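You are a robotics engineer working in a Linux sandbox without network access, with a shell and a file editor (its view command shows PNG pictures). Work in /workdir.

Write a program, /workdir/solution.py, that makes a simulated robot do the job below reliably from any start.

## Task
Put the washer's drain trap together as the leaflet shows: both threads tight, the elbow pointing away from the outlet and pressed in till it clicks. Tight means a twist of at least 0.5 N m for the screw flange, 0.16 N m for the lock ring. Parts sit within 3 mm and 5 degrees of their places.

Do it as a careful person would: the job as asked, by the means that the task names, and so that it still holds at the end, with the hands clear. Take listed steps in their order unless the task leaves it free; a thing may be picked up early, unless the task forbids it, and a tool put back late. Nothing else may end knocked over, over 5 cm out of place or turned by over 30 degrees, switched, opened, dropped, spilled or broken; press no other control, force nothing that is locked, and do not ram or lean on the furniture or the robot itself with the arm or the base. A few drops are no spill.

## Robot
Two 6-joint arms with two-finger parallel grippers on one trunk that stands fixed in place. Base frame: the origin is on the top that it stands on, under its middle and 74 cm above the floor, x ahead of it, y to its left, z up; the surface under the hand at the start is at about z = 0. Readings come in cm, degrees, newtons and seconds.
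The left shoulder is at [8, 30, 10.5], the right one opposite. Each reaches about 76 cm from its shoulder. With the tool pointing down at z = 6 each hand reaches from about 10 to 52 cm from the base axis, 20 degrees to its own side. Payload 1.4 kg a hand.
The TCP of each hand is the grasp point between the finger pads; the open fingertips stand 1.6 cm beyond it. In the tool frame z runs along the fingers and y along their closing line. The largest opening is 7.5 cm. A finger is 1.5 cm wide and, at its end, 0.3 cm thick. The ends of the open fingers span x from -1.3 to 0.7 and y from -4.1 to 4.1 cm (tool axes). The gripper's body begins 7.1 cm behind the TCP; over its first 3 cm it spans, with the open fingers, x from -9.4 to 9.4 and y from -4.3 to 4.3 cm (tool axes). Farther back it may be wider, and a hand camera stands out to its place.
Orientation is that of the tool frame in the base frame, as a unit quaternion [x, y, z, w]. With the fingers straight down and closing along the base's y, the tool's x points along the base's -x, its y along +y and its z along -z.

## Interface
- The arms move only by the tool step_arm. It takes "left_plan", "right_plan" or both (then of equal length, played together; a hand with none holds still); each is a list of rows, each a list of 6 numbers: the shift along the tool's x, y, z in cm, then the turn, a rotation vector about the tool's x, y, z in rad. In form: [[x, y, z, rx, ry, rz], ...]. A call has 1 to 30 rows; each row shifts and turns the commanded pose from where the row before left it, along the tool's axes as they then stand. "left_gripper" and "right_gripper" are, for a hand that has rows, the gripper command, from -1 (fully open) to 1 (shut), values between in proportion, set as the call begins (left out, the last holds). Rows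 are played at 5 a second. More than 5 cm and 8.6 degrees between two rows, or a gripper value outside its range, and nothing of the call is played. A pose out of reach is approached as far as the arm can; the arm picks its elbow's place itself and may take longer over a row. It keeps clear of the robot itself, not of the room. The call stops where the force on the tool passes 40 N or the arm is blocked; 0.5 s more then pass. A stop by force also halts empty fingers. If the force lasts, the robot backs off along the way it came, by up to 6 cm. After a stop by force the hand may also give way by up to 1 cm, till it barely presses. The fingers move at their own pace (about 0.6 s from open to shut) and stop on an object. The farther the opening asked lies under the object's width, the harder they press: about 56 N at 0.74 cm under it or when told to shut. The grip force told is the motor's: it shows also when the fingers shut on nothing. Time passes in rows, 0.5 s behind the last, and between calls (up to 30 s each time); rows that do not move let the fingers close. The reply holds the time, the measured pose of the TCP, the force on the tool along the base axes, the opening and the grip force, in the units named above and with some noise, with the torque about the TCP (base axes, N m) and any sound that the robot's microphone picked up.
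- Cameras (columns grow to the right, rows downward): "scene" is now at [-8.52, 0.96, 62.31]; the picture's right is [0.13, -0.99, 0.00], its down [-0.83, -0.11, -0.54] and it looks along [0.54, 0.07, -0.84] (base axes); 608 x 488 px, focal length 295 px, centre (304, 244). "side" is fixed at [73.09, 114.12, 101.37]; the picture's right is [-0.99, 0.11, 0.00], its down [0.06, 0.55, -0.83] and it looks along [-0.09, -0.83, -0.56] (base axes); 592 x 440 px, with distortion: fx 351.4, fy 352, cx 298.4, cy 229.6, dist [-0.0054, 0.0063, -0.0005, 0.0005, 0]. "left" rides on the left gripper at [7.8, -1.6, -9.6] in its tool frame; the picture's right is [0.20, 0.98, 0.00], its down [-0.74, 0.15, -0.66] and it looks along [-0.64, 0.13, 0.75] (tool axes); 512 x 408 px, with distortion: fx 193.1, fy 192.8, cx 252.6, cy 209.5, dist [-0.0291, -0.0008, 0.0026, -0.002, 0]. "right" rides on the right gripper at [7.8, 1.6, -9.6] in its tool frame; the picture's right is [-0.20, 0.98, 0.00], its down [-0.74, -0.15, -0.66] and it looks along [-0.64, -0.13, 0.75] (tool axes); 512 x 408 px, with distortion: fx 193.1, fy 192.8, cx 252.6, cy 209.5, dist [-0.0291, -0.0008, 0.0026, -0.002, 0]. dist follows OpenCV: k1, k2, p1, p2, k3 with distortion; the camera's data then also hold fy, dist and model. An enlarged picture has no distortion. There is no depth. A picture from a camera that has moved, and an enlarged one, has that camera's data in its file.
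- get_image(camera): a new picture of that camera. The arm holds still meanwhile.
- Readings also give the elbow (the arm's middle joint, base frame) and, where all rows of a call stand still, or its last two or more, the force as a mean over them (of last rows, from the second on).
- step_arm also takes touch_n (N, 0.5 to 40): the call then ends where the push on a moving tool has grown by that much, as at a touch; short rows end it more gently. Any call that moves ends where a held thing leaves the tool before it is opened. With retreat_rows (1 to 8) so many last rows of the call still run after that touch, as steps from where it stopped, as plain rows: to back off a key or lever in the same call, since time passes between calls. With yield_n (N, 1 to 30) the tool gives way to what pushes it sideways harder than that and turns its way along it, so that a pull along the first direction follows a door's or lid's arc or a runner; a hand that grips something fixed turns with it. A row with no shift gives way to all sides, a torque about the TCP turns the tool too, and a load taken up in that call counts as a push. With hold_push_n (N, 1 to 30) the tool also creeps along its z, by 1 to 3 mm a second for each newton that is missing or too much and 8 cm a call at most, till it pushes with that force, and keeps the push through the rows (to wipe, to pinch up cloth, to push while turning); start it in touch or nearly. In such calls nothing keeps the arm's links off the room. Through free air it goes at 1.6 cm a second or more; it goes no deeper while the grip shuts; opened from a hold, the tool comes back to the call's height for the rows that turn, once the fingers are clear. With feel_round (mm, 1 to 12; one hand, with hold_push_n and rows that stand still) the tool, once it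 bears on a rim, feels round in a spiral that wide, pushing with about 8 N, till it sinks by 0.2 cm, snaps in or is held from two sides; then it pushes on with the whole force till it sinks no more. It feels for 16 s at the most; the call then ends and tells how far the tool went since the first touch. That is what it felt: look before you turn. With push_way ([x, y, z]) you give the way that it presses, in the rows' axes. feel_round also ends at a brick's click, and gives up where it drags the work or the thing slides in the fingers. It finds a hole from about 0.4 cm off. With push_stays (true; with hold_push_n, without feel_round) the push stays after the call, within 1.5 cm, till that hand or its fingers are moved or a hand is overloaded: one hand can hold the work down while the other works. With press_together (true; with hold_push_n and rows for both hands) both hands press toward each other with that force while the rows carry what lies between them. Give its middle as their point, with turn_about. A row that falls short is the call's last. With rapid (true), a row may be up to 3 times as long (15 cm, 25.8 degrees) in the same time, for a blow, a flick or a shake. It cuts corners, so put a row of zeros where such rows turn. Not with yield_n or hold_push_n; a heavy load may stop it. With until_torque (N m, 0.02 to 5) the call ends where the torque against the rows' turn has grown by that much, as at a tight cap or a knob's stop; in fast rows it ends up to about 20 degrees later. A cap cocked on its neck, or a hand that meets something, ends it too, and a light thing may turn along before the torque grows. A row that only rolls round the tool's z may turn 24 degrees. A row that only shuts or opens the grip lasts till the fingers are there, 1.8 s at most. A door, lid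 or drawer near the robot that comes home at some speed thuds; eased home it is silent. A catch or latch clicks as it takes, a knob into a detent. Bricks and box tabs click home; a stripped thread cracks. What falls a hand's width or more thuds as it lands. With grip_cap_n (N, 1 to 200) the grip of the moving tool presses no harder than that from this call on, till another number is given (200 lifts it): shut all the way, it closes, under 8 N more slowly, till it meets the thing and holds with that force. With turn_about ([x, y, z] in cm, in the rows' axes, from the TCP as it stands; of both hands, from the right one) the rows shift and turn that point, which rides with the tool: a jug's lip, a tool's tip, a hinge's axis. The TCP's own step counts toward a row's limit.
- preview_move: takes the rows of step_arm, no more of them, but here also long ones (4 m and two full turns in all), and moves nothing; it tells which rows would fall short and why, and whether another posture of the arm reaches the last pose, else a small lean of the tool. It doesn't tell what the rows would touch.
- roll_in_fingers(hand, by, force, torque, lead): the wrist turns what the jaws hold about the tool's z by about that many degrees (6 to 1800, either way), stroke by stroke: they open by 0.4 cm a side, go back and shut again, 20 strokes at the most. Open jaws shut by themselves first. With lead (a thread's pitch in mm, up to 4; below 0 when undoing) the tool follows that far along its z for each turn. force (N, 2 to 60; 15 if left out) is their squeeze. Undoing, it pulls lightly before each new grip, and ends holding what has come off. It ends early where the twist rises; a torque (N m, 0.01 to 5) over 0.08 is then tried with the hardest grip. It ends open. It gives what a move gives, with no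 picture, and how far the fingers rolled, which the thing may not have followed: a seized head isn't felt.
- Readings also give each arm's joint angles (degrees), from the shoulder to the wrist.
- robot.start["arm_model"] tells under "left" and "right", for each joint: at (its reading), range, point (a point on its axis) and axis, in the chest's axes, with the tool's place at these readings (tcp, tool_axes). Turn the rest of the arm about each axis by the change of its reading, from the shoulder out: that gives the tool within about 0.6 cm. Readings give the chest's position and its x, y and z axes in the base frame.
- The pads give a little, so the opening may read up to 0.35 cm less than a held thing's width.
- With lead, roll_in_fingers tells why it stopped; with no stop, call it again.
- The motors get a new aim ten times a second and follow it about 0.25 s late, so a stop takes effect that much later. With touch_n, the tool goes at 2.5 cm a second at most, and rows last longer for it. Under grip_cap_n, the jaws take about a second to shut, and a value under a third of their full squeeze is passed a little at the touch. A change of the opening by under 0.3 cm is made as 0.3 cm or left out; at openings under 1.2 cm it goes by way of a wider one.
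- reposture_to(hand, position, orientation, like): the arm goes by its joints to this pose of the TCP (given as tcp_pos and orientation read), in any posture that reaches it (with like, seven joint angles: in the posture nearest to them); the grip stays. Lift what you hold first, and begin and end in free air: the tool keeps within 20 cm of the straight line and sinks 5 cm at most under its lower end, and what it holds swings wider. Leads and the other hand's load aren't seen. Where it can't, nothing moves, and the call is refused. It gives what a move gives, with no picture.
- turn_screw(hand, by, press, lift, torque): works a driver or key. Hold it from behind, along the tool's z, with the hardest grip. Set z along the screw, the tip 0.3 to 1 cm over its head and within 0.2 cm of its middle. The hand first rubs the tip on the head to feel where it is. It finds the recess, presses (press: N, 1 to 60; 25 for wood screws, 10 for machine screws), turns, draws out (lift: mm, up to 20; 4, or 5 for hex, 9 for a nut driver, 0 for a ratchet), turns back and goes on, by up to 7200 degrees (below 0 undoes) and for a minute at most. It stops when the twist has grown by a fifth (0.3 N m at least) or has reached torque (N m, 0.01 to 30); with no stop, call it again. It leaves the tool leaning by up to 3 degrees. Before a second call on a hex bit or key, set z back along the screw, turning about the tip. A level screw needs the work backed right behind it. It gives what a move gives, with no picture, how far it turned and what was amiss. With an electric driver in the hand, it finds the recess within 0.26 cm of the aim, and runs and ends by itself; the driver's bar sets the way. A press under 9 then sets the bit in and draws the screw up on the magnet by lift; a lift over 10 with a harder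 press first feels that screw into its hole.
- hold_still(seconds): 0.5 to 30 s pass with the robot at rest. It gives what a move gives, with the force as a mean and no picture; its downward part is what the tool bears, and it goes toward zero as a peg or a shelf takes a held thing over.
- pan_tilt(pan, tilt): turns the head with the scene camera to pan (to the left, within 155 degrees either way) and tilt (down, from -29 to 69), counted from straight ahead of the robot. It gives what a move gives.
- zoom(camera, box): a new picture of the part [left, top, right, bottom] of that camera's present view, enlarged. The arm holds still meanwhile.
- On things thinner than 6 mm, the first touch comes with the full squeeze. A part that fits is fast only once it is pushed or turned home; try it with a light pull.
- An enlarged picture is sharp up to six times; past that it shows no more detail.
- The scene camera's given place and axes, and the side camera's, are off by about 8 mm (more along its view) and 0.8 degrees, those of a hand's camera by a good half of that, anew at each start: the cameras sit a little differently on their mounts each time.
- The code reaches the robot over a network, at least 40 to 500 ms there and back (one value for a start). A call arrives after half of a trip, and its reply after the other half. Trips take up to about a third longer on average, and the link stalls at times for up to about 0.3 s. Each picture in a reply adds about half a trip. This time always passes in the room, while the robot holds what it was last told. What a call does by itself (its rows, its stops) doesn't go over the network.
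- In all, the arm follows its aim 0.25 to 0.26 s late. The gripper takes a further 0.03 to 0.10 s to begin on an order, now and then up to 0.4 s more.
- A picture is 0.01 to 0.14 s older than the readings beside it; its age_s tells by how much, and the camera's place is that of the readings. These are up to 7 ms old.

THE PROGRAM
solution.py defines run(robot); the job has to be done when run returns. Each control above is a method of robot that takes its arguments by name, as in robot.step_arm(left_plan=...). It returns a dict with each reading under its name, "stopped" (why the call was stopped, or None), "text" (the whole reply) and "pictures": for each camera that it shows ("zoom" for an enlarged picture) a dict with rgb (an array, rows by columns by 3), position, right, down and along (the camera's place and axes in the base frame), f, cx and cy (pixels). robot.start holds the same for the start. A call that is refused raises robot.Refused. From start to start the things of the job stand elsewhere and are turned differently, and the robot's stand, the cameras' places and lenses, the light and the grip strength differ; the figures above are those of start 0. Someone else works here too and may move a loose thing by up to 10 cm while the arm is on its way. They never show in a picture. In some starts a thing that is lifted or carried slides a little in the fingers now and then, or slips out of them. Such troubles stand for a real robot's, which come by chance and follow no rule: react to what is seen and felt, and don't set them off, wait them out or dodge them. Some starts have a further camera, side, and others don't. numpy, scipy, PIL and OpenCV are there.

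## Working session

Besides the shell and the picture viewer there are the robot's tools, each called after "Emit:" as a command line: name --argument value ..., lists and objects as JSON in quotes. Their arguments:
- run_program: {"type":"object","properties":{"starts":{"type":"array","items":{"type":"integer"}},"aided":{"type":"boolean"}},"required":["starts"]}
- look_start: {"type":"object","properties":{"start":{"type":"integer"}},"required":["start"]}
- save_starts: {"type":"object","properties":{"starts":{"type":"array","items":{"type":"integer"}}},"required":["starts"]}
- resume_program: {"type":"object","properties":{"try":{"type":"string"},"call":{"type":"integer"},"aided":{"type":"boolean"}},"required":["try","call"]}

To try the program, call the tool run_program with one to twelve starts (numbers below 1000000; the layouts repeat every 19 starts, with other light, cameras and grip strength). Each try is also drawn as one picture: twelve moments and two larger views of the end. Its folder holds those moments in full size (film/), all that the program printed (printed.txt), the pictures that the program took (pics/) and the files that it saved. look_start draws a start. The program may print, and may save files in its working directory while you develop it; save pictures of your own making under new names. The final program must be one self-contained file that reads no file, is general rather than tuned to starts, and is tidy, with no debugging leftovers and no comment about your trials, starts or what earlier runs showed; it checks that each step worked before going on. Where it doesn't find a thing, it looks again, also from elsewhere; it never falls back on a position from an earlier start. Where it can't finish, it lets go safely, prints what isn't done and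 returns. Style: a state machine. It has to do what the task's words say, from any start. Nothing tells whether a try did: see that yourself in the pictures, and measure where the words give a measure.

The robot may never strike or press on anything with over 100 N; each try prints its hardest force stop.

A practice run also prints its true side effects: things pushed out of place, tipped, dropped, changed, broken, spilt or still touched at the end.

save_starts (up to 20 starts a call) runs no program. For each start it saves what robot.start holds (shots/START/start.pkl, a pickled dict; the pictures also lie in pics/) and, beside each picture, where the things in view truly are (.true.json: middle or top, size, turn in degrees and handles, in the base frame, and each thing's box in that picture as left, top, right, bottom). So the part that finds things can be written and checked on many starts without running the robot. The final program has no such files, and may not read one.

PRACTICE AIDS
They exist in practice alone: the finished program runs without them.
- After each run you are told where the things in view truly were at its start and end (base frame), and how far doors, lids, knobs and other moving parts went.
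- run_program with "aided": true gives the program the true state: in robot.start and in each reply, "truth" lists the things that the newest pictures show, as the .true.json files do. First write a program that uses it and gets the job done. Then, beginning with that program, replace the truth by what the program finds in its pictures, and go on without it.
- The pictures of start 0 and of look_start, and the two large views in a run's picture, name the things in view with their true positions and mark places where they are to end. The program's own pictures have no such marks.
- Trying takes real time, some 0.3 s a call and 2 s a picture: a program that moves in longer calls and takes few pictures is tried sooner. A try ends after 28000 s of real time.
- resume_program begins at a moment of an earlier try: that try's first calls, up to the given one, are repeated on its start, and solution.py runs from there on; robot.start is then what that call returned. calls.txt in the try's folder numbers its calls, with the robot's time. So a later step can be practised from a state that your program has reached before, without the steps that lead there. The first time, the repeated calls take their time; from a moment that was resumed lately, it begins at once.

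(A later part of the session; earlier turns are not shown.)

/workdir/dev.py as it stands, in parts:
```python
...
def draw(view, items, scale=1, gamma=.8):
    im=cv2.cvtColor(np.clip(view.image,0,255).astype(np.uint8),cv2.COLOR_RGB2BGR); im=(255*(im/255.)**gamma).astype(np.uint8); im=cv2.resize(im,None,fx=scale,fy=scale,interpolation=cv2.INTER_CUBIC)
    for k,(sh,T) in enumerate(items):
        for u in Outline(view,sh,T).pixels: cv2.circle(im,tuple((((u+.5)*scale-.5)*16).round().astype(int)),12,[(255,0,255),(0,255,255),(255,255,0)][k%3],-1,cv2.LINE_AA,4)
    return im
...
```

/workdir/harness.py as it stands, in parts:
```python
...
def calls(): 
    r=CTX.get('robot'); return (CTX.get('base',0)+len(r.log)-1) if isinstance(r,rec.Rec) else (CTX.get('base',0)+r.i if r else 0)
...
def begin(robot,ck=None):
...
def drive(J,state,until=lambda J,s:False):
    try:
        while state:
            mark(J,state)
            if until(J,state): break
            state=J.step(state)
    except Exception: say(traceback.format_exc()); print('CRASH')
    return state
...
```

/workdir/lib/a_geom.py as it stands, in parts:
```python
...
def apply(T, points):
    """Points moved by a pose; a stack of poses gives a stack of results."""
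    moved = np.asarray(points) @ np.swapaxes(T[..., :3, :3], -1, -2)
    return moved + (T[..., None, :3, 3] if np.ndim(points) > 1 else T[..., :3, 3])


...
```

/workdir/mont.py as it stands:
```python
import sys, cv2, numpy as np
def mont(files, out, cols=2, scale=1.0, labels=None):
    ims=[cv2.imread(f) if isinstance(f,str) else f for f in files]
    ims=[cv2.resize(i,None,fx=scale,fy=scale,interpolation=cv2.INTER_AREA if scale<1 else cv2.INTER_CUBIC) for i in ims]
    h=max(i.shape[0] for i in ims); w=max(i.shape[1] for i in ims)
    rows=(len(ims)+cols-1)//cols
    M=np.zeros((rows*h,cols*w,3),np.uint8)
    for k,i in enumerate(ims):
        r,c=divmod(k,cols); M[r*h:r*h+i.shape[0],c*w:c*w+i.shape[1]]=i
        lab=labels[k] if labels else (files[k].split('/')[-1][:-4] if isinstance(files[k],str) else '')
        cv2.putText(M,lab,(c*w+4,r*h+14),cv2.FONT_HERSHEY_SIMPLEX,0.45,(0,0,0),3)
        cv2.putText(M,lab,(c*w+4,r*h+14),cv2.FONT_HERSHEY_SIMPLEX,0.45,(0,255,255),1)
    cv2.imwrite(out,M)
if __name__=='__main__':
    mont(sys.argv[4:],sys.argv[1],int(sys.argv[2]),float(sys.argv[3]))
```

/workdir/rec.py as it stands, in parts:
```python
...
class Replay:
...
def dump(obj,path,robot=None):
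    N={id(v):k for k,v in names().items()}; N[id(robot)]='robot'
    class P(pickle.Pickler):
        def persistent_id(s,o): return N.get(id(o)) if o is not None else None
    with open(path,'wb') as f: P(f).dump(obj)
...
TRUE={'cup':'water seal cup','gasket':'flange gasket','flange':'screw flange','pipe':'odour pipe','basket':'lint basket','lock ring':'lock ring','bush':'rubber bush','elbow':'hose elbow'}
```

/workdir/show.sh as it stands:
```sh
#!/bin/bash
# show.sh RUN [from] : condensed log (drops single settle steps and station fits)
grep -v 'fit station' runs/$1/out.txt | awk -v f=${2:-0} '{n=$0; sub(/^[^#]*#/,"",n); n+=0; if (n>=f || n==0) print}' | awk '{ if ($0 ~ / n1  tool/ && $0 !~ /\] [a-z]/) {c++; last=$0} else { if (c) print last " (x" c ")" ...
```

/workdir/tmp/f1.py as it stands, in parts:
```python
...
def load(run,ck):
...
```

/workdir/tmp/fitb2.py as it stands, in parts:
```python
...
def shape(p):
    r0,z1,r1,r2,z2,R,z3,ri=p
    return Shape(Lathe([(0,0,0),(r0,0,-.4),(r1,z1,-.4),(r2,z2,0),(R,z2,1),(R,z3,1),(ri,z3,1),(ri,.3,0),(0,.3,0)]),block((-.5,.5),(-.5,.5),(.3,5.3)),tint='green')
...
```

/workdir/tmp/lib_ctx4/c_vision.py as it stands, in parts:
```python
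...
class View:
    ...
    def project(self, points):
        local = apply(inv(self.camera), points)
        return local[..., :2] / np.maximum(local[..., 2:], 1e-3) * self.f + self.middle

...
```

```bash
cd /workdir; ./show.sh 035_start0 0 250 | head -150
```

```text
== #744 elbow let_go cpu0 wall2 t987
  #745 l n1  tool(-0.03 3.45 20.09 t79.4@-21 y-109) w2.94 g33 F[-0.7  1.   2.2] M[ 0.08  0.07 -0.01]  (x1)
  #746 l n1 open3.7  tool(-0.04 3.44 20.09 t79.4@-21 y-109) w3.75 g0 F[-0.8  0.5  2.2] M[0.03 0.03 0.  ] 
== #746 elbow withdraw cpu0 wall9 t989
  #747 l n8  tool(2.55 7.75 20.46 t79.3@-21 y-109) w3.75 g0 F[-4.5 -0.5  0.1] M[ 0.01 -0.09  0.08] 
== #747 elbow check cpu0 wall13 t991
  #749 fit elbow v2 s0.41 e22 sh0.84 (-0.04 0.02 15.30 t0.2@63 y81) c[ 0.29  2.11 18.34] from(-0.01 -0.10 15.45 t0.5@-28 y80) TRUE [ 0.3  2.1 18.4] t0 y83.0
== #749 elbow point cpu1 wall15 t991
  #750 r n16  tool(-12.46 -43.32 29.68 t133.6@-19 y-22) w5.46 g0 F[-0.6 -1.9  3. ] M[ 0.   -0.04  0.07] 
  #751 l n6  tool(-0.68 10.43 33.77 t67.9@-30 y-79) w3.75 g0 F[-1.6 -1.4 -2.6] M[-0.04 -0.03  0.07] 
  #752 l n18  tool(0.72 1.42 26.59 t123.4@-97 y-97) w3.75 g0 F[-5.3  0.2 -5. ] M[ 0.08 -0.06  0.06] 
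  #753 fit elbow v1 s0.23 e-2 sh0.96 (-0.35 0.01 15.25 t0.4@-40 y81) c[-0.02  2.09 18.31] from(-0.04 0.02 15.30 t0.2@63 y81) TRUE [ 0.3  2.1 18.4] t0 y83.0
  #754 l n5 open4.7  tool(-0.04 1.15 22.41 t123.3@-99 y-100) w4.73 g0 F[ 6.4 -0.7  2.8] M[0.1  0.08 0.02] 
  #755 fit elbow v1 s0.32 e10 sh0.84 (-0.30 -0.58 15.26 t1.5@-18 y79) c[ 0.16  1.47 18.32] from(-0.35 0.01 15.25 t0.4@-40 y81) TRUE [ 0.3  2.1 18.4] t0 y83.0
  #756 l n3  tool(0.16 0.64 21.05 t123.5@-101 y-103) w4.73 g0 F[-1.6  0.2  1.4] M[ 0.08 -0.08  0.04] 
  #757 l n3  tool(0.32 0.51 19.90 t123.6@-101 y-103) w4.73 g0 F[6.7 0.7 1.9] M[0.07 0.07 0.08] 
  #762 l n1  tool(0.02 0.57 19.45 t123.4@-101 y-103) w4.73 g0 F[ 3.4  0.2 -0.6] M[ 0.01  0.01 -0.03]  (x5)
  #763 l n4 open0.0 {'grip_cap_n': 40} tool(0.06 0.55 19.45 t123.4@-101 y-103) w3.02 g33 F[4.5 0.4 1.5] M[ 0.05  0.06 -0.01] 
  #765 l n43  tool(-0.63 -0.35 19.77 t121.2@28 y27) w3.02 g33 F[ 1.8  7.2 -3.5] M[ 0.02 -0.07 -0.08] 
  #766 l n1  tool(-0.67 -0.42 19.76 t121.2@29 y27) w3.02 g32 F[-0.9  3.3 -2.5] M[0.02 0.   0.03]  (x1)
  #767 l n1 open4.6  tool(-0.71 -0.36 19.91 t121.2@29 y27) w4.62 g0 F[-1.4  5.2 -3.4] M[-0.02 -0.06 -0.01] 
== #767 elbow withdraw cpu3 wall105 t1026
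  #768 l n8  tool(0.10 0.14 24.92 t121.1@28 y27) w4.62 g0 F[-2.6  4.7 -3.9] M[-0.06 -0.12  0.02] 
== #768 elbow check cpu3 wall107 t1028
  #769 fit elbow v1 s0.33 e7 sh0.90 (0.69 0.22 15.46 t3.3@-166 y-151) c[-1.32 -0.86 18.39] from(0.61 0.20 15.63 t2.4@-180 y-151) TRUE [-1.8 -1.1 18.4] t0 y-150.0
PRINT Setback: the elbow is not in its place.
== #769 elbow pick cpu4 wall109 t1028
  #770 l n16  tool(-12.59 29.39 29.12 t136.3@21 y22) w4.62 g0 F[ 0.2 -0.6  3.3] M[0.01 0.06 0.06] 
  #771 r n21  tool(-1.43 -0.22 27.06 t140.2@31 y31) w5.46 g0 F[-3.4 -5.7 -6.7] M[-0.04  0.04  0.06] 
  #772 fit elbow v1 s0.37 e15 sh0.96 (0.74 0.36 15.35 t3.0@-155 y-149) c[-1.21 -0.78 18.29] from(0.69 0.22 15.46 t3.3@-166 y-151) TRUE [-1.8 -1.1 18.4] t0 y-150.0
  #773 r n5 open4.7  tool(-0.53 -0.21 22.37 t140.7@30 y29) w4.70 g0 F[3.8 7.2 5.1] M[-0.07  0.03 -0.07] 
  #774 fit elbow v1 s0.40 e21 sh0.99 (0.81 0.52 15.38 t3.2@-159 y-150) c[-1.17 -0.6  18.3 ] from(0.74 0.36 15.35 t3.0@-155 y-149) TRUE [-1.8 -1.1 18.4] t0 y-150.0
  #775 r n2  tool(-0.52 0.18 21.24 t140.5@31 y31) w4.70 g0 F[4.4 6.4 4.2] M[-0.11  0.07  0.06] 
  #783 r n1  tool(-0.51 0.05 21.11 t139.6@30 y29) w4.70 g0 F[2.  2.1 2.5] M[-0.05  0.01 -0.01]  (x8)
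  #784 r n3  tool(-0.61 0.23 20.07 t140.0@31 y31) w4.70 g0 F[3.7 6.7 4. ] M[-0.05  0.02 -0.05] 
  #787 r n1  tool(-0.46 -0.17 19.76 t140.4@31 y32) w4.70 g0 F[1.5 3.  1.4] M[-0.08  0.04 -0.09]  (x3)
  #788 r n4 open0.0 {'grip_cap_n': 40} tool(-0.45 -0.17 19.77 t140.3@31 y32) w3.02 g33 F[ 0.6  1.2 -0.4] M[ 0.   -0.01 -0.07] 
  #789 r n6  tool(-0.39 0.01 23.31 t139.9@31 y33) w3.02 g34 F[-3.9 -7.1 -5.9] M[ 0.08 -0.05 -0.05] 
  #790 fit elbow v1 s0.38 e22 sh0.94 (0.47 0.50 18.63 t0.2@134 y-149) c[-1.35 -0.58 21.68] from(0.88 0.74 18.93 t3.6@-153 y-150) TRUE [-1.9 -1.  21.8] t0 y-150.0
== #790 elbow carry cpu5 wall150 t1054
  #791 r n2  tool(-0.62 0.06 23.36 t141.0@36 y38) w3.02 g33 F[ 0.5  0.7 -2. ] M[ 0.04 -0.06 -0.05] 
  #792 r n9  tool(-0.24 -0.93 23.78 t141.2@75 y77) w3.02 g34 F[-4.8 -3.6 -4.9] M[ 0.01 -0.07 -0.05] 
  #793 r n2  tool(-0.28 -0.63 23.70 t140.1@81 y83) w3.02 g34 F[-6.1 -5.2 -6.1] M[ 0.01 -0.07 -0.08] 
  #794 fit elbow v1 s0.30 e8 sh0.94 (-0.19 0.44 19.07 t0.7@-61 y-100) c[-0.53 -1.67 22.1 ] from(-0.15 0.35 19.06 t0.6@-10 y-101) TRUE [-0.7 -2.4 22.3] t1 y-101.0
  #795 l n9  tool(-9.25 6.26 24.35 t124.9@-41 y-85) w4.62 g0 F[1.9 1.1 3.4] M[0.12 0.02 0.04] 
  #797 fit elbow v2 s0.29 e6 sh0.91 (-0.22 0.35 19.31 t2.8@-87 y-99) c[-0.55 -1.88 22.25] from(-0.19 0.44 19.07 t0.7@-61 y-100) TRUE [-0.7 -2.3 22.3] t1 y-100.0
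== #797 elbow align cpu6 wall166 t1061
  #798 r n5  tool(-0.20 -0.50 21.75 t142.8@82 y85) w3.00 g34 F[6.4 5.9 4.2] M[-0.07  0.05 -0.06] 
  #799 r n5  tool(-0.26 -0.81 22.00 t142.7@81 y82) w3.00 g33 F[6.  5.9 5.1] M[-0.06  0.03 -0.06] 
  #800 r n5  tool(-0.08 -0.49 22.06 t142.5@80 y81) w3.00 g33 F[5.8 6.1 5.1] M[-0.08  0.05 -0.09] 
  #802 fit elbow v2 s0.28 e4 sh0.94 (-0.05 0.00 17.57 t1.3@96 y-100) c[-0.43 -2.01 20.66] from(0.07 0.22 17.58 t0.1@-143 y-100) TRUE [-0.5 -2.  20.8] t2 y-101.0
== #802 elbow insert cpu7 wall177 t1067
  #803 r n5  tool(0.10 -0.27 20.53 t142.6@80 y82) w3.00 g33 F[6.2 5.8 4.2] M[-0.11  0.   -0.04] 
  #805 fit elbow v2 s0.29 e6 sh0.86 (0.09 0.12 16.02 t2.1@58 y-100) c[-0.23 -1.86 19.14] from(0.06 0.16 15.99 t1.6@84 y-100) TRUE [-0.4 -1.9 19.3] t2 y-101.0
  #806 r n3  tool(-0.12 -0.36 19.75 t140.9@80 y81) w3.00 g33 F[5.1 5.5 4.1] M[-0.13  0.08 -0.05] 
  #808 fit elbow v2 s0.30 e8 sh0.79 (-0.04 0.22 15.34 t0.6@-35 y-100) c[-0.38 -1.87 18.38] from(-0.10 0.13 15.24 t0.5@24 y-100) TRUE [-0.4 -2.  18.4] t0 y-101.0
== #808 elbow let_go cpu8 wall199 t1072
  #809 r n1  tool(-0.10 -0.36 19.80 t140.7@80 y81) w3.00 g33 F[ 0.9  0.3 -1.1] M[ 0.   -0.04 -0.02]  (x1)
  #810 r n1 open3.8  tool(-0.09 -0.36 19.79 t140.7@80 y81) w3.81 g0 F[-1.  -1.4 -2. ] M[-0.03 -0.04 -0.05] 
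== #810 elbow withdraw cpu8 wall209 t1074
  #811 r n8  tool(0.00 -0.04 24.96 t139.7@80 y80) w3.81 g0 F[-7.2 -5.4 -5.5] M[ 0.   -0.06 -0.05] 
== #811 elbow check cpu8 wall212 t1077
  #813 fit elbow v2 s0.29 e7 sh0.96 (0.00 0.09 15.27 t1.1@-66 y-100) c[-0.34 -2.04 18.28] from(-0.04 0.22 15.34 t0.6@-35 y-100) TRUE [-0.4 -2.1 18.4] t0 y-101.0
== #813 elbow point cpu9 wall214 t1077
  #814 l n9  tool(-11.62 29.05 29.08 t135.7@19 y19) w4.62 g0 F[-0.5 -1.2 -3.3] M[-0.06 -0.13 -0.01] 
  #815 r n1  tool(-0.13 -0.70 25.42 t141.3@81 y83) w3.81 g0 F[-4.5 -2.9 -3.2] M[ 0.07  0.02 -0.04]  (x1)
  #816 fit elbow v1 s0.30 e7 sh0.99 (-0.09 0.51 15.23 t1.9@-108 y-100) c[-0.47 -1.67 18.2 ] from(0.00 0.09 15.27 t1.1@-66 y-100) TRUE [-0.4 -2.1 18.4] t0 y-101.0
  #817 r n3 open4.7  tool(-0.64 -0.47 22.47 t141.0@82 y83) w4.70 g0 F[6.5 4.  4.1] M[-0.03  0.09  0.05] 
  #818 fit elbow v1 s0.30 e6 sh0.91 (0.10 0.85 15.18 t2.2@-117 y-99) c[-0.28 -1.34 18.15] from(-0.09 0.51 15.23 t1.9@-108 y-100) TRUE [-0.4 -2.1 18.4] t0 y-101.0
  #819 r n2  tool(-0.40 -0.15 20.69 t141.1@82 y83) w4.70 g0 F[5.7 5.3 4.7] M[-0.01  0.08  0.05] 
  #823 r n1  tool(-0.26 -0.44 21.22 t140.6@81 y81) w4.70 g0 F[-2.3 -3.2 -4.1] M[ 0.05 -0.03 -0.03]  (x4)
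  #824 r n3  tool(-0.41 0.08 19.98 t140.3@82 y82) w4.70 g0 F[4.8 5.1 3.9] M[0.   0.12 0.  ] 
  #828 r n1  tool(-0.22 -0.41 19.63 t141.1@81 y81) w4.70 g0 F[ 0.3  0.3 -0.2] M[-0.02  0.04  0.  ]  (x4)
  #829 r n4 open0.0 {'grip_cap_n': 40} tool(-0.18 -0.38 19.64 t141.0@81 y81) w3.00 g33 F[1.5 1.7 1.7] M[-0.02  0.06 -0.04] 
  #830 r n4  tool(0.01 -0.39 19.71 t141.2@90 y91) w3.00 g34 F[-6.2 -5.2  0.1] M[-0.03 -0.12 -0.07] 
== #830 elbow press cpu10 wall246 t1095
  #831 l n12  tool(-1.06 10.84 30.85 t138.4@-52 y-42) w4.62 g0 F[-3.5  0.6 -5.4] M[ 0.02 -0.05  0.11] 
  #833 fit elbow v2 s0.31 e7 sh0.76 (0.01 0.89 15.31 t2.8@-100 y-89) c[ 0.02 -1.37 18.25] from(0.07 0.85 15.25 t1.9@-101 y-90) TRUE [ 0.  -2.1 18.4] t0 y-90.0
  #834 r n3  tool(-0.06 -0.31 19.85 t140.6@91 y91) w3.00 g34 F[-2.6 -2.5  4. ] M[ 0.04 -0.07 -0.04] 
  #835 r n3  tool(-0.07 -0.33 19.88 t140.6@91 y91) w3.00 g34 F[-1.9 -0.7 10.6] M[ 0.02 -0.11 -0.08] 
  #836 r n3  tool(-0.12 -0.31 19.98 t140.5@91 y91) w3.00 g33 F[-3.5 -3.4 13.8] M[ 0.17 -0.1  -0.01] 
  #837 r n3  tool(-0.21 -0.36 19.71 t141.0@92 y93) w3.00 g33 F[-3.1 -3.7 18.9] M[ 0.47 -0.38 -0.07] heard: snap
  #838 r n3  tool(-0.17 -0.26 19.34 t141.4@93 y94) w3.00 g33 F[-3.6 -4.4 21.9] M[ 0.53 -0.39 -0.17] 
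  #839 r n3  tool(0.09 -0.46 19.31 t142.3@92 y92) w3.00 g33 F[-1.  -0.9  0.6] M[ 0.25 -0.32 -0.16] stops so far: 1 | stopped in row 3 (right hand): the arm was blocked; the commanded pose is now the measured one
  #840 r n3  tool(-0.18 -0.44 19.61 t141.6@92 y93) w3.00 g34 F[-0.9  0.1 23.1] M[0.09 0.03 0.01] stops so far: 1
  #841 r n3  tool(-0.05 -0.46 19.58 t141.7@92 y92) w3.00 g33 F[ 0.3  0.3 16.4] M[-0.08  0.08  0.02] stops so far: 1
  #842 r n3  tool(-0.01 -0.48 19.39 t142.1@92 y92) w3.00 g34 F[-1.5 -1.7  1.6] M[ 0.04  0.05 -0.02] stops so far: 1
  #843 r n1  tool(-0.01 -0.49 19.39 t142.1@92 y92) w3.00 g33 F[-2.5 -1.9  2. ] M[ 0.11  0.01 -0.01] stops so far: 1
  #844 r n1 open4.6  tool(0.03 -0.52 19.42 t142.1@92 y92) w4.59 g0 F[-0.6 -0.4  0.6] M[0.08 0.04 0.01] stops so far: 1
== #844 elbow withdraw cpu11 wall338 t1112
  #845 r n8  tool(0.56 -1.86 23.15 t143.3@91 y92) w4.59 g0 F[-0.4  1.   1.9] M[-0.01 -0.07 -0.1 ] stops so far: 1
== #845 elbow check cpu11 wall341 t1114
  #847 fit elbow v2 s0.34 e12 sh0.98 (-0.06 0.09 15.19 t2.3@-82 y-88) c[ 0.02 -2.14 18.15] from(0.01 0.71 14.99 t1.8@-100 y-89) TRUE [ 0.  -2.1 18.2] t0 y-90.0
== #847 elbow point cpu12 wall343 t1114
  #849 r n11  tool(-0.21 -29.27 32.47 t140.7@30 y22) w4.59 g0 F[ 1.9 -0.2  4.4] M[0.03 0.07 0.07] stops so far: 1
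  #850 r n8  tool(-12.92 -43.47 29.77 t133.9@-20 y-23) w4.59 g0 F[0.3 0.6 3. ] M[0.01 0.07 0.09] stops so far: 1
  #851 l n5  tool(0.73 0.46 24.73 t146.0@-85 y-84) w4.62 g0 F[-4.2  2.7 -5.3] M[ 0.07 -0.07  0.07] stops so far: 1
  #852 fit elbow v1 s0.46 e22 sh0.77 (-0.12 0.16 15.08 t4.0@-80 y-89) c[-0.04 -2.15 17.98] from(-0.06 0.09 15.19 t2.3@-82 y-88) TRUE [ 0.  -2.1 18.2] t0 y-90.0
  #853 l n3 open4.7  tool(0.25 0.27 22.18 t146.9@-89 y-90) w4.62 g0 F[ 5.3 -1.9  3. ] M[0.02 0.11 0.02] stops so far: 1
  #854 fit elbow v1 s0.39 e13 sh0.73 (0.00 -0.04 15.08 t2.7@-66 y-89) c[ 0.1  -2.28 18.03] from(-0.12 0.16 15.08 t4.0@-80 y-89) TRUE [ 0.  -2.1 18.2] t0 y-90.0
  #855 l n2  tool(0.43 0.32 20.73 t146.5@-89 y-90) w4.62 g0 F[ 5.6 -3.4  3.3] M[0.09 0.06 0.06] stops so far: 1
  #856 l n1  tool(0.50 0.16 20.99 t145.7@-88 y-88) w4.62 g0 F[ 4.6 -2.3  3.5] M[0.09 0.05 0.01] stops so far: 1
  #857 l n1  tool(0.50 0.14 21.02 t145.5@-88 y-88) w4.62 g0 F[ 4.  -2.1  2. ] M[0.06 0.   0.01] stops so far: 1
  #858 l n1  tool(0.48 0.10 21.09 t145.4@-88 y-88) w4.62 g0 F[ 5.8 -1.9  3.4] M[-0.02  0.01  0.  ] stops so far: 1
  #859 l n1  tool(0.31 -0.05 21.12 t145.4@-88 y-88) w4.62 g0 F[ 3.5 -1.4  2.5] M[ 0.   -0.05 -0.02] stops so far: 1
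  #860 l n1  tool(0.30 -0.06 21.11 t145.4@-88 y-88) w4.62 g0 F[ 3.  -1.1  1.3] M[ 0.04 -0.07  0.03] stops so far: 1
  #861 l n1  tool(0.31 -0.06 21.12 t145.4@-88 y-88) w4.62 g0 F[ 2.7 -0.9  2.3] M[ 0.   -0.11 -0.01] stops so far: 1
  #862 l n1  tool(0.31 -0.06 21.12 t145.5@-88 y-88) w4.62 g0 F[ 2.5 -0.5  2.7] M[ 0.08 -0.1  -0.02] stops so far: 1
  #863 l n1  tool(0.32 -0.04 21.12 t145.5@-88 y-88) w4.62 g0 F[ 2.8 -0.8  2.1] M[ 0.05 -0.09  0.04] stops so far: 1
  #864 l n3  tool(0.53 0.21 19.56 t145.9@-89 y-90) w4.62 g0 F[ 4.5 -1.9  2.1] M[0.06 0.06 0.07] stops so far: 1
  #865 l n1  tool(0.63 0.18 19.58 t145.8@-89 y-90) w4.62 g0 F[ 3.2 -1.3  2.5] M[ 0.    0.02 -0.05] stops so far: 1
  #866 l n1  tool(0.63 0.15 19.59 t145.7@-89 y-90) w4.62 g0 F[ 1.5  0.5 -0.2] M[-0.03 -0.08 -0.02] stops so far: 1
  #867 l n1  tool(0.35 -0.20 19.56 t145.6@-90 y-91) w4.62 g0 F[ 4.1 -1.8  3.1] M[-0.04 -0.02 -0.04] stops so far: 1
  #868 l n1  tool(0.30 -0.20 19.49 t145.7@-90 y-91) w4.62 g0 F[ 2.8 -1.4  2.6] M[-0.04 -0.07 -0.01] stops so far: 1
  #869 l n1  tool(0.02 -0.05 19.40 t146.1@-91 y-93) w4.62 g0 F[ 1.8 -0.3 -0.2] M[-0.08 -0.05 -0.02] stops so far: 1
  #870 l n1  tool(-0.02 -0.05 19.39 t146.2@-91 y-94) w4.62 g0 F[ 0.7 -0.7 -0.1] M[-0.04  0.03 -0.07] stops so far: 1
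  #871 l n1  tool(-0.02 -0.03 19.38 t146.2@-91 y-94) w4.62 g0 F[ 0.1 -1.2  1.4] M[ 0.02  0.07 -0.06] stops so far: 1
  #872 l n1  tool(-0.03 0.03 19.38 t146.2@-91 y-93) w4.62 g0 F[-1.7  1.3 -2.1] M[ 0.02  0.03 -0.03] stops so far: 1
  #873 l n4 open0.0 {'grip_cap_n': 40} tool(-0.00 0.03 19.43 t146.2@-91 y-93) w3.02 g33 F[-1.8 -1.   0.9] M[-0.06 -0.22  0.01] stops so far: 1
  #874 l n1  tool(0.13 0.05 19.49 t146.2@-90 y-93) w3.02 g33 F[-7.7 -2.1 -1.2] M[ 0.31 -0.37  0.49] stops so far: 1
== #874 elbow press cpu13 wall385 t1142
  #875 r n23  tool(-7.85 -9.64 31.09 t141.3@37 y-75) w4.59 g0 F[-1.1 -2.3 -5. ] M[ 0.02  0.1  -0.05] stops so far: 1
  #877 fit elbow v2 s0.31 e9 sh0.85 (0.00 0.18 15.25 t1.2@-68 y-89) c[ 0.08 -1.99 18.26] from(0.13 -0.03 15.13 t2.7@-64 y-88) TRUE [ 0.2 -2.1 18.3] t1 y-90.0
  #878 l n2  tool(0.23 0.04 19.52 t146.0@-91 y-93) w3.02 g34 F[-6.2 -0.9 -1.1] M[ 0.18 -0.31  0.22] stops so far: 1
  #880 fit elbow v2 s0.32 e9 sh0.86 (0.00 0.25 15.27 t1.6@-78 y-89) c[ 0.07 -1.94 18.26] from(-0.03 0.30 15.25 t1.4@-65 y-89) TRUE [ 0.2 -2.1 18.3] t1 y-90.0
  #881 l n2  tool(0.24 0.03 19.52 t146.1@-91 y-94) w3.02 g33 F[-8.2  0.1 -0.4] M[-0.03 -0.32  0.32] stops so far: 1
  #883 fit elbow v2 s0.32 e10 sh0.86 (0.01 0.29 15.23 t1.7@-80 y-88) c[ 0.08 -1.91 18.21] from(-0.09 0.30 15.23 t1.8@-73 y-89) TRUE [ 0.3 -2.1 18.3] t1 y-90.0
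  #884 l n2  tool(0.30 0.03 19.53 t146.0@-91 y-94) w3.02 g33 F[-8.1  1.5 -0.2] M[-0.05 -0.34  0.34] stops so far: 1
  #886 fit elbow v2 s0.32 e10 sh0.87 (0.01 0.30 15.22 t1.8@-78 y-88) c[ 0.08 -1.9  18.2 ] from(-0.08 0.36 15.21 t1.8@-68 y-88) TRUE [ 0.3 -2.1 18.3] t1 y-90.0
  #887 l n2  tool(0.35 0.03 19.56 t146.1@-91 y-94) w3.02 g33 F[-8.  -0.7  0.3] M[ 0.15 -0.33  0.33] stops so far: 1
  #889 fit elbow v2 s0.32 e10 sh0.86 (0.01 0.31 15.22 t1.8@-81 y-88) c[ 0.08 -1.9  18.2 ] from(-0.06 0.39 15.19 t1.9@-76 y-89) TRUE [ 0.3 -2.1 18.3] t1 y-90.0
  #890 l n2  tool(0.35 0.03 19.55 t146.1@-91 y-94) w3.02 g33 F[-7.9  0.2 -1.1] M[ 0.17 -0.36  0.36] stops so far: 1
  #892 fit elbow v2 s0.32 e10 sh0.86 (0.02 0.28 15.25 t1.7@-89 y-88) c[ 0.08 -1.92 18.23] from(0.01 0.30 15.22 t1.8@-80 y-88) TRUE [ 0.3 -2.1 18.4] t1 y-90.0
  #893 l n2  tool(0.35 0.04 19.55 t146.0@-92 y-95) w3.02 g33 F[-8.4 -0.2 -0.2] M[ 0.01 -0.35  0.37] stops so far: 1
  #894 l n3  tool(0.40 -0.05 19.73 t145.6@-91 y-94) w3.02 g33 F[-4.4 -2.   6.9] M[ 0.09 -0.46  0.16] stops so far: 1
  #895 l n3  tool(0.35 -0.09 19.77 t145.4@-92 y-95) w3.02 g33 F[-3.  -0.8 11.8] M[ 0.01 -0.61  0.15] stops so far: 1
  #896 l n3  tool(0.23 -0.07 19.72 t145.4@-92 y-95) w3.02 g33 F[-2.5 -2.9 18.1] M[ 0.34 -0.67  0.24] stops so far: 1
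  #897 l n3  tool(0.00 -0.01 19.52 t145.4@-93 y-97) w3.02 g34 F[-4.  -2.7 21.1] M[ 0.11 -0.82  0.32] stops so far: 1
  #898 l n3  tool(-0.09 -0.04 19.20 t145.5@-94 y-99) w3.02 g34 F[-1.9 -2.7 26.6] M[ 0.2  -0.58  0.26] stops so far: 1
  #899 l n3  tool(-0.12 -0.09 19.29 t145.2@-94 y-99) w3.02 g34 F[-1.1 -2.5 33.5] M[ 0.11 -0.37  0.17] stops so far: 1
  #900 l n3  tool(-0.06 0.06 19.14 t145.8@-94 y-99) w3.02 g34 F[-4.9 -0.1 20.9] M[ 0.07 -0.52  0.18] stops so far: 1
  #901 l n3  tool(0.07 0.13 19.47 t145.8@-92 y-96) w3.02 g34 F[-3.2 -0.8 13.3] M[ 0.19 -0.49  0.14] stops so far: 1
  #902 l n3  tool(0.12 0.19 19.39 t146.1@-92 y-96) w3.02 g34 F[ 1.9 -1.9  4.5] M[ 0.2  -0.32  0.15] stops so far: 1
  #903 l n1  tool(0.13 0.18 19.40 t146.1@-92 y-96) w3.02 g34 F[-1.6 -1.4  2.8] M[ 0.16 -0.3   0.19] stops so far: 1
  #904 l n1 open4.6  tool(0.20 0.26 19.52 t146.0@-92 y-95) w4.62 g0 F[ 0.5 -0.8  2.4] M[-0.03  0.04  0.02] stops so far: 1
== #904 elbow withdraw cpu18 wall556 t1172
  #905 l n8  tool(0.70 0.70 24.32 t145.8@-90 y-92) w4.62 g0 F[-6.   1.1 -4.7] M[-0.01 -0.05  0.05] stops so far: 1
== #905 elbow check cpu18 wall559 t1174
  #907 fit elbow v2 s0.39 e20 sh0.87 (-0.07 0.33 14.89 t1.8@-87 y-89) c[-0.03 -1.88 17.87] from(-0.22 0.46 15.08 t1.8@-85 y-89) TRUE [ 0.1 -2.1 18.2] t0 y-90.0
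== #907 elbow point cpu19 wall562 t1174
```

```bash
cd /workdir; ls runs/035_start0/dbg | head -30; cd runs/035_start0/dbg; python3 /workdir/mont.py /workdir/tmp/m.png 3 1.0 0753* 0755* 0774* 0818* 0833*  
```

```text
0749_001_elbow_0.jpg
0749_001_elbow_1.jpg
0753_002_elbow_0.jpg
0755_003_elbow_0.jpg
0769_004_elbow_0.jpg
0772_005_elbow_0.jpg
0774_006_elbow_0.jpg
0790_007_elbow_0.jpg
0794_008_elbow_0.jpg
0797_009_elbow_0.jpg
0797_009_elbow_1.jpg
0802_010_elbow_0.jpg
0802_010_elbow_1.jpg
0805_011_elbow_0.jpg
0805_011_elbow_1.jpg
0808_012_elbow_0.jpg
0808_012_elbow_1.jpg
0813_013_elbow_0.jpg
0813_013_elbow_1.jpg
0816_014_elbow_0.jpg
0818_015_elbow_0.jpg
0833_016_elbow_0.jpg
0833_016_elbow_1.jpg
0847_017_elbow_0.jpg
0847_017_elbow_1.jpg
0852_018_elbow_0.jpg
0854_019_elbow_0.jpg
0877_020_elbow_0.jpg
0877_020_elbow_1.jpg
0880_021_elbow_0.jpg
```

View /workdir/tmp/m.png

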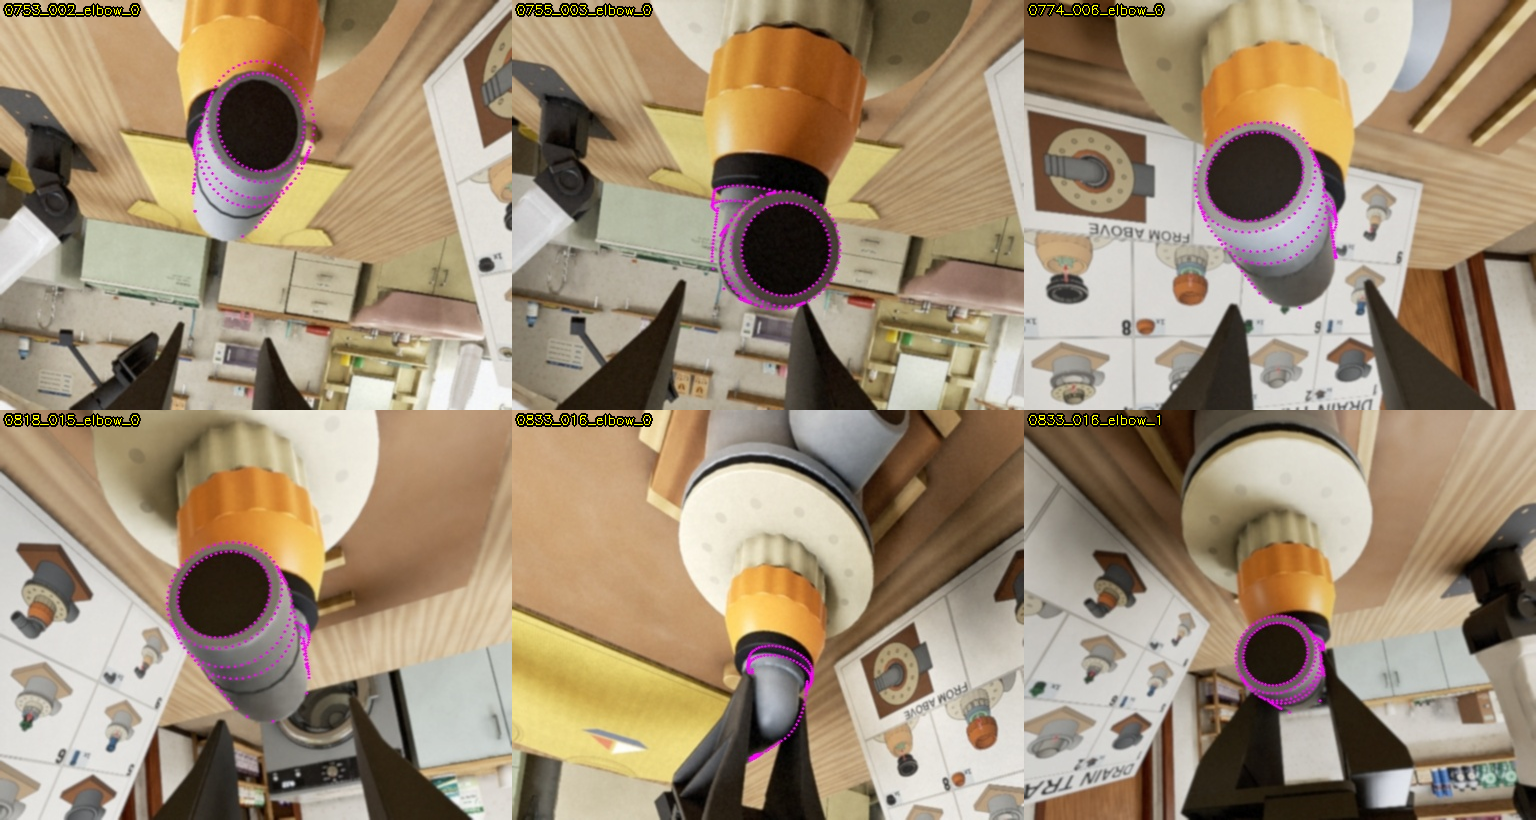

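```bash
cd /workdir/runs/035_start0/dbg; ls | tail -n +31 | tr '\n' ' ' | cut -c1-900; python3 /workdir/mont.py /workdir/tmp/m.png 4 0.75 0749* 0769* 0797* 0802* 0813* 0847* 0877*
```

```text
0880_021_elbow_1.jpg 0883_022_elbow_0.jpg 0883_022_elbow_1.jpg 0886_023_elbow_0.jpg 0886_023_elbow_1.jpg 0889_024_elbow_0.jpg 0889_024_elbow_1.jpg 0892_025_elbow_0.jpg 0892_025_elbow_1.jpg 0907_026_elbow_0.jpg 0907_026_elbow_1.jpg 0910_027_elbow_0.jpg 0912_028_elbow_0.jpg 0933_029_elbow_0.jpg 0933_029_elbow_1.jpg 0936_030_elbow_0.jpg 0936_030_elbow_1.jpg 0939_031_elbow_0.jpg 0939_031_elbow_1.jpg 0942_032_elbow_0.jpg 0942_032_elbow_1.jpg 0956_033_elbow_0.jpg 0956_033_elbow_1.jpg 0959_034_elbow_0.jpg 0961_035_elbow_0.jpg 0979_036_elbow_0.jpg 0979_036_elbow_1.jpg 0982_037_elbow_0.jpg 0982_037_elbow_1.jpg 0985_038_elbow_0.jpg 0985_038_elbow_1.jpg 0988_039_elbow_0.jpg 0988_039_elbow_1.jpg 0991_040_elbow_0.jpg 0991_040_elbow_1.jpg 0994_041_elbow_0.jpg 0994_041_elbow_1.jpg 1009_042_elbow_0.jpg 1009_042_elbow_1.jpg 1012_043_elbow_0.jpg 1014_044_elbow_0.jpg 1035_045_elbow_0.jpg 1035_045_elbow_1.j
```

View /workdir/tmp/m.png

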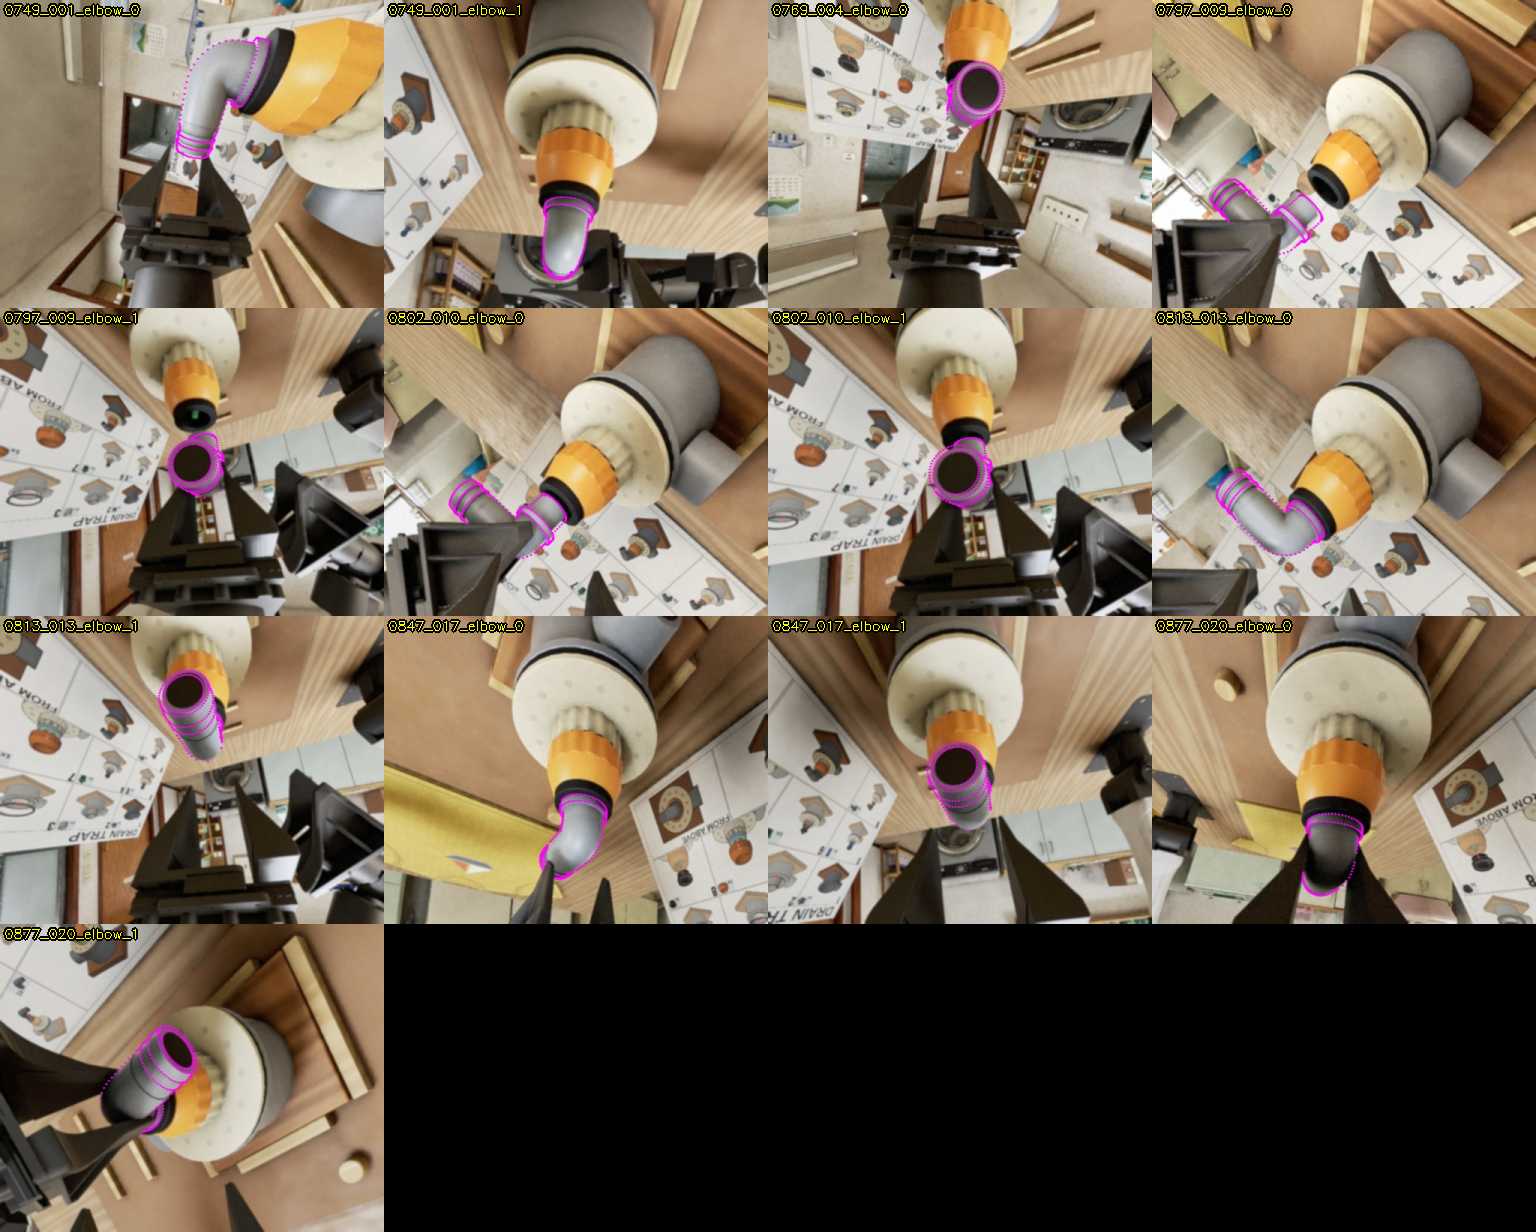

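```bash
cd /workdir; cat > tmp/collect.py <<'E'
"collect.py RUN CK : replays a run with the present code and stores every part fit (views, guesses, truth)"
import sys,os; sys.path[:0]=['/workdir/lib','/workdir']
import harness
from harness import *
run,ck=sys.argv[1],(sys.argv[2] if len(sys.argv)>2 else None)
os.makedirs('/workdir/tmp/replay',exist_ok=True); os.chdir('/workdir/tmp/replay')
CTX['draw']=0; cases=[]
def locate(views,shape,guesses,*a,**k):
    f=harness.locate(views,shape,guesses,*a,**k)
    if hasattr(shape,'name'):
        t=CTX['robot'].truth; vs=[]
        for v in views:
            w=copy.copy(v); w.image=v.image.astype(np.float16); w.tints={}; w.maps={}; vs.append(w)
        cases.append(dict(call=calls(),views=vs,name=shape.name,guesses=guesses,args=a,fit=f.pose,score=f.score,truth=t.get(rec.TRUE[shape.name]),pot=t.get('trap pot'),board=t.get('trap board')))
    return f
import copy
for m in (f_scene,g_hands,h_job): m.locate=locate
J,s=begin(rec.Replay('/workdir/runs/%s/log.pkl'%run),ck and '/workdir/runs/'+ck)
drive(J,s)
rec.dump(cases,'/workdir/tmp/cases_%s.pkl'%run); print(len(cases))
E
python3 tmp/collect.py 035_start0 031_start0/ck_0744_elbow_let_go.pkl; ls -la tmp/cases*; cat > tmp/v.py <<'E'
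import sys; sys.path[:0]=['/workdir/lib','/workdir']
from harness import *
C=rec.load('tmp/cases_035_start0.pkl'); ims=[]
for call,k in ((749,0),(813,0),(877,1),(802,0)):
    c=[c for c in C if c['call']==call][0]; v=c['views'][k]; v.image=v.image.astype(np.float32)
    u=v.project(apply(c['fit'],ELBOW.centre)); r=85
    for items in ([],[(ELBOW,c['fit'])]):
        im=dev.draw(v,items,4); x,y=(np.clip(u,r,v.size-r)*4).astype(int); ims.append(im[y-4*r:y+4*r,x-4*r:x+4*r])
cv2.imwrite('tmp/m.png',cv2.resize(np.vstack([np.hstack(ims[0::2]),np.hstack(ims[1::2])]),None,fx=.7,fy=.7,interpolation=cv2.INTER_AREA))
E
python3 tmp/v.py
```

```text
Setback: the elbow is not in its place.
Setback: the fingers did not take the elbow.
Setback: no room for the fingers at the elbow.
Not done: not built in: elbow.
64
-rw-r--r-- 1 agent agent 129220813 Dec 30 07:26 tmp/cases_035_start0.pkl
```

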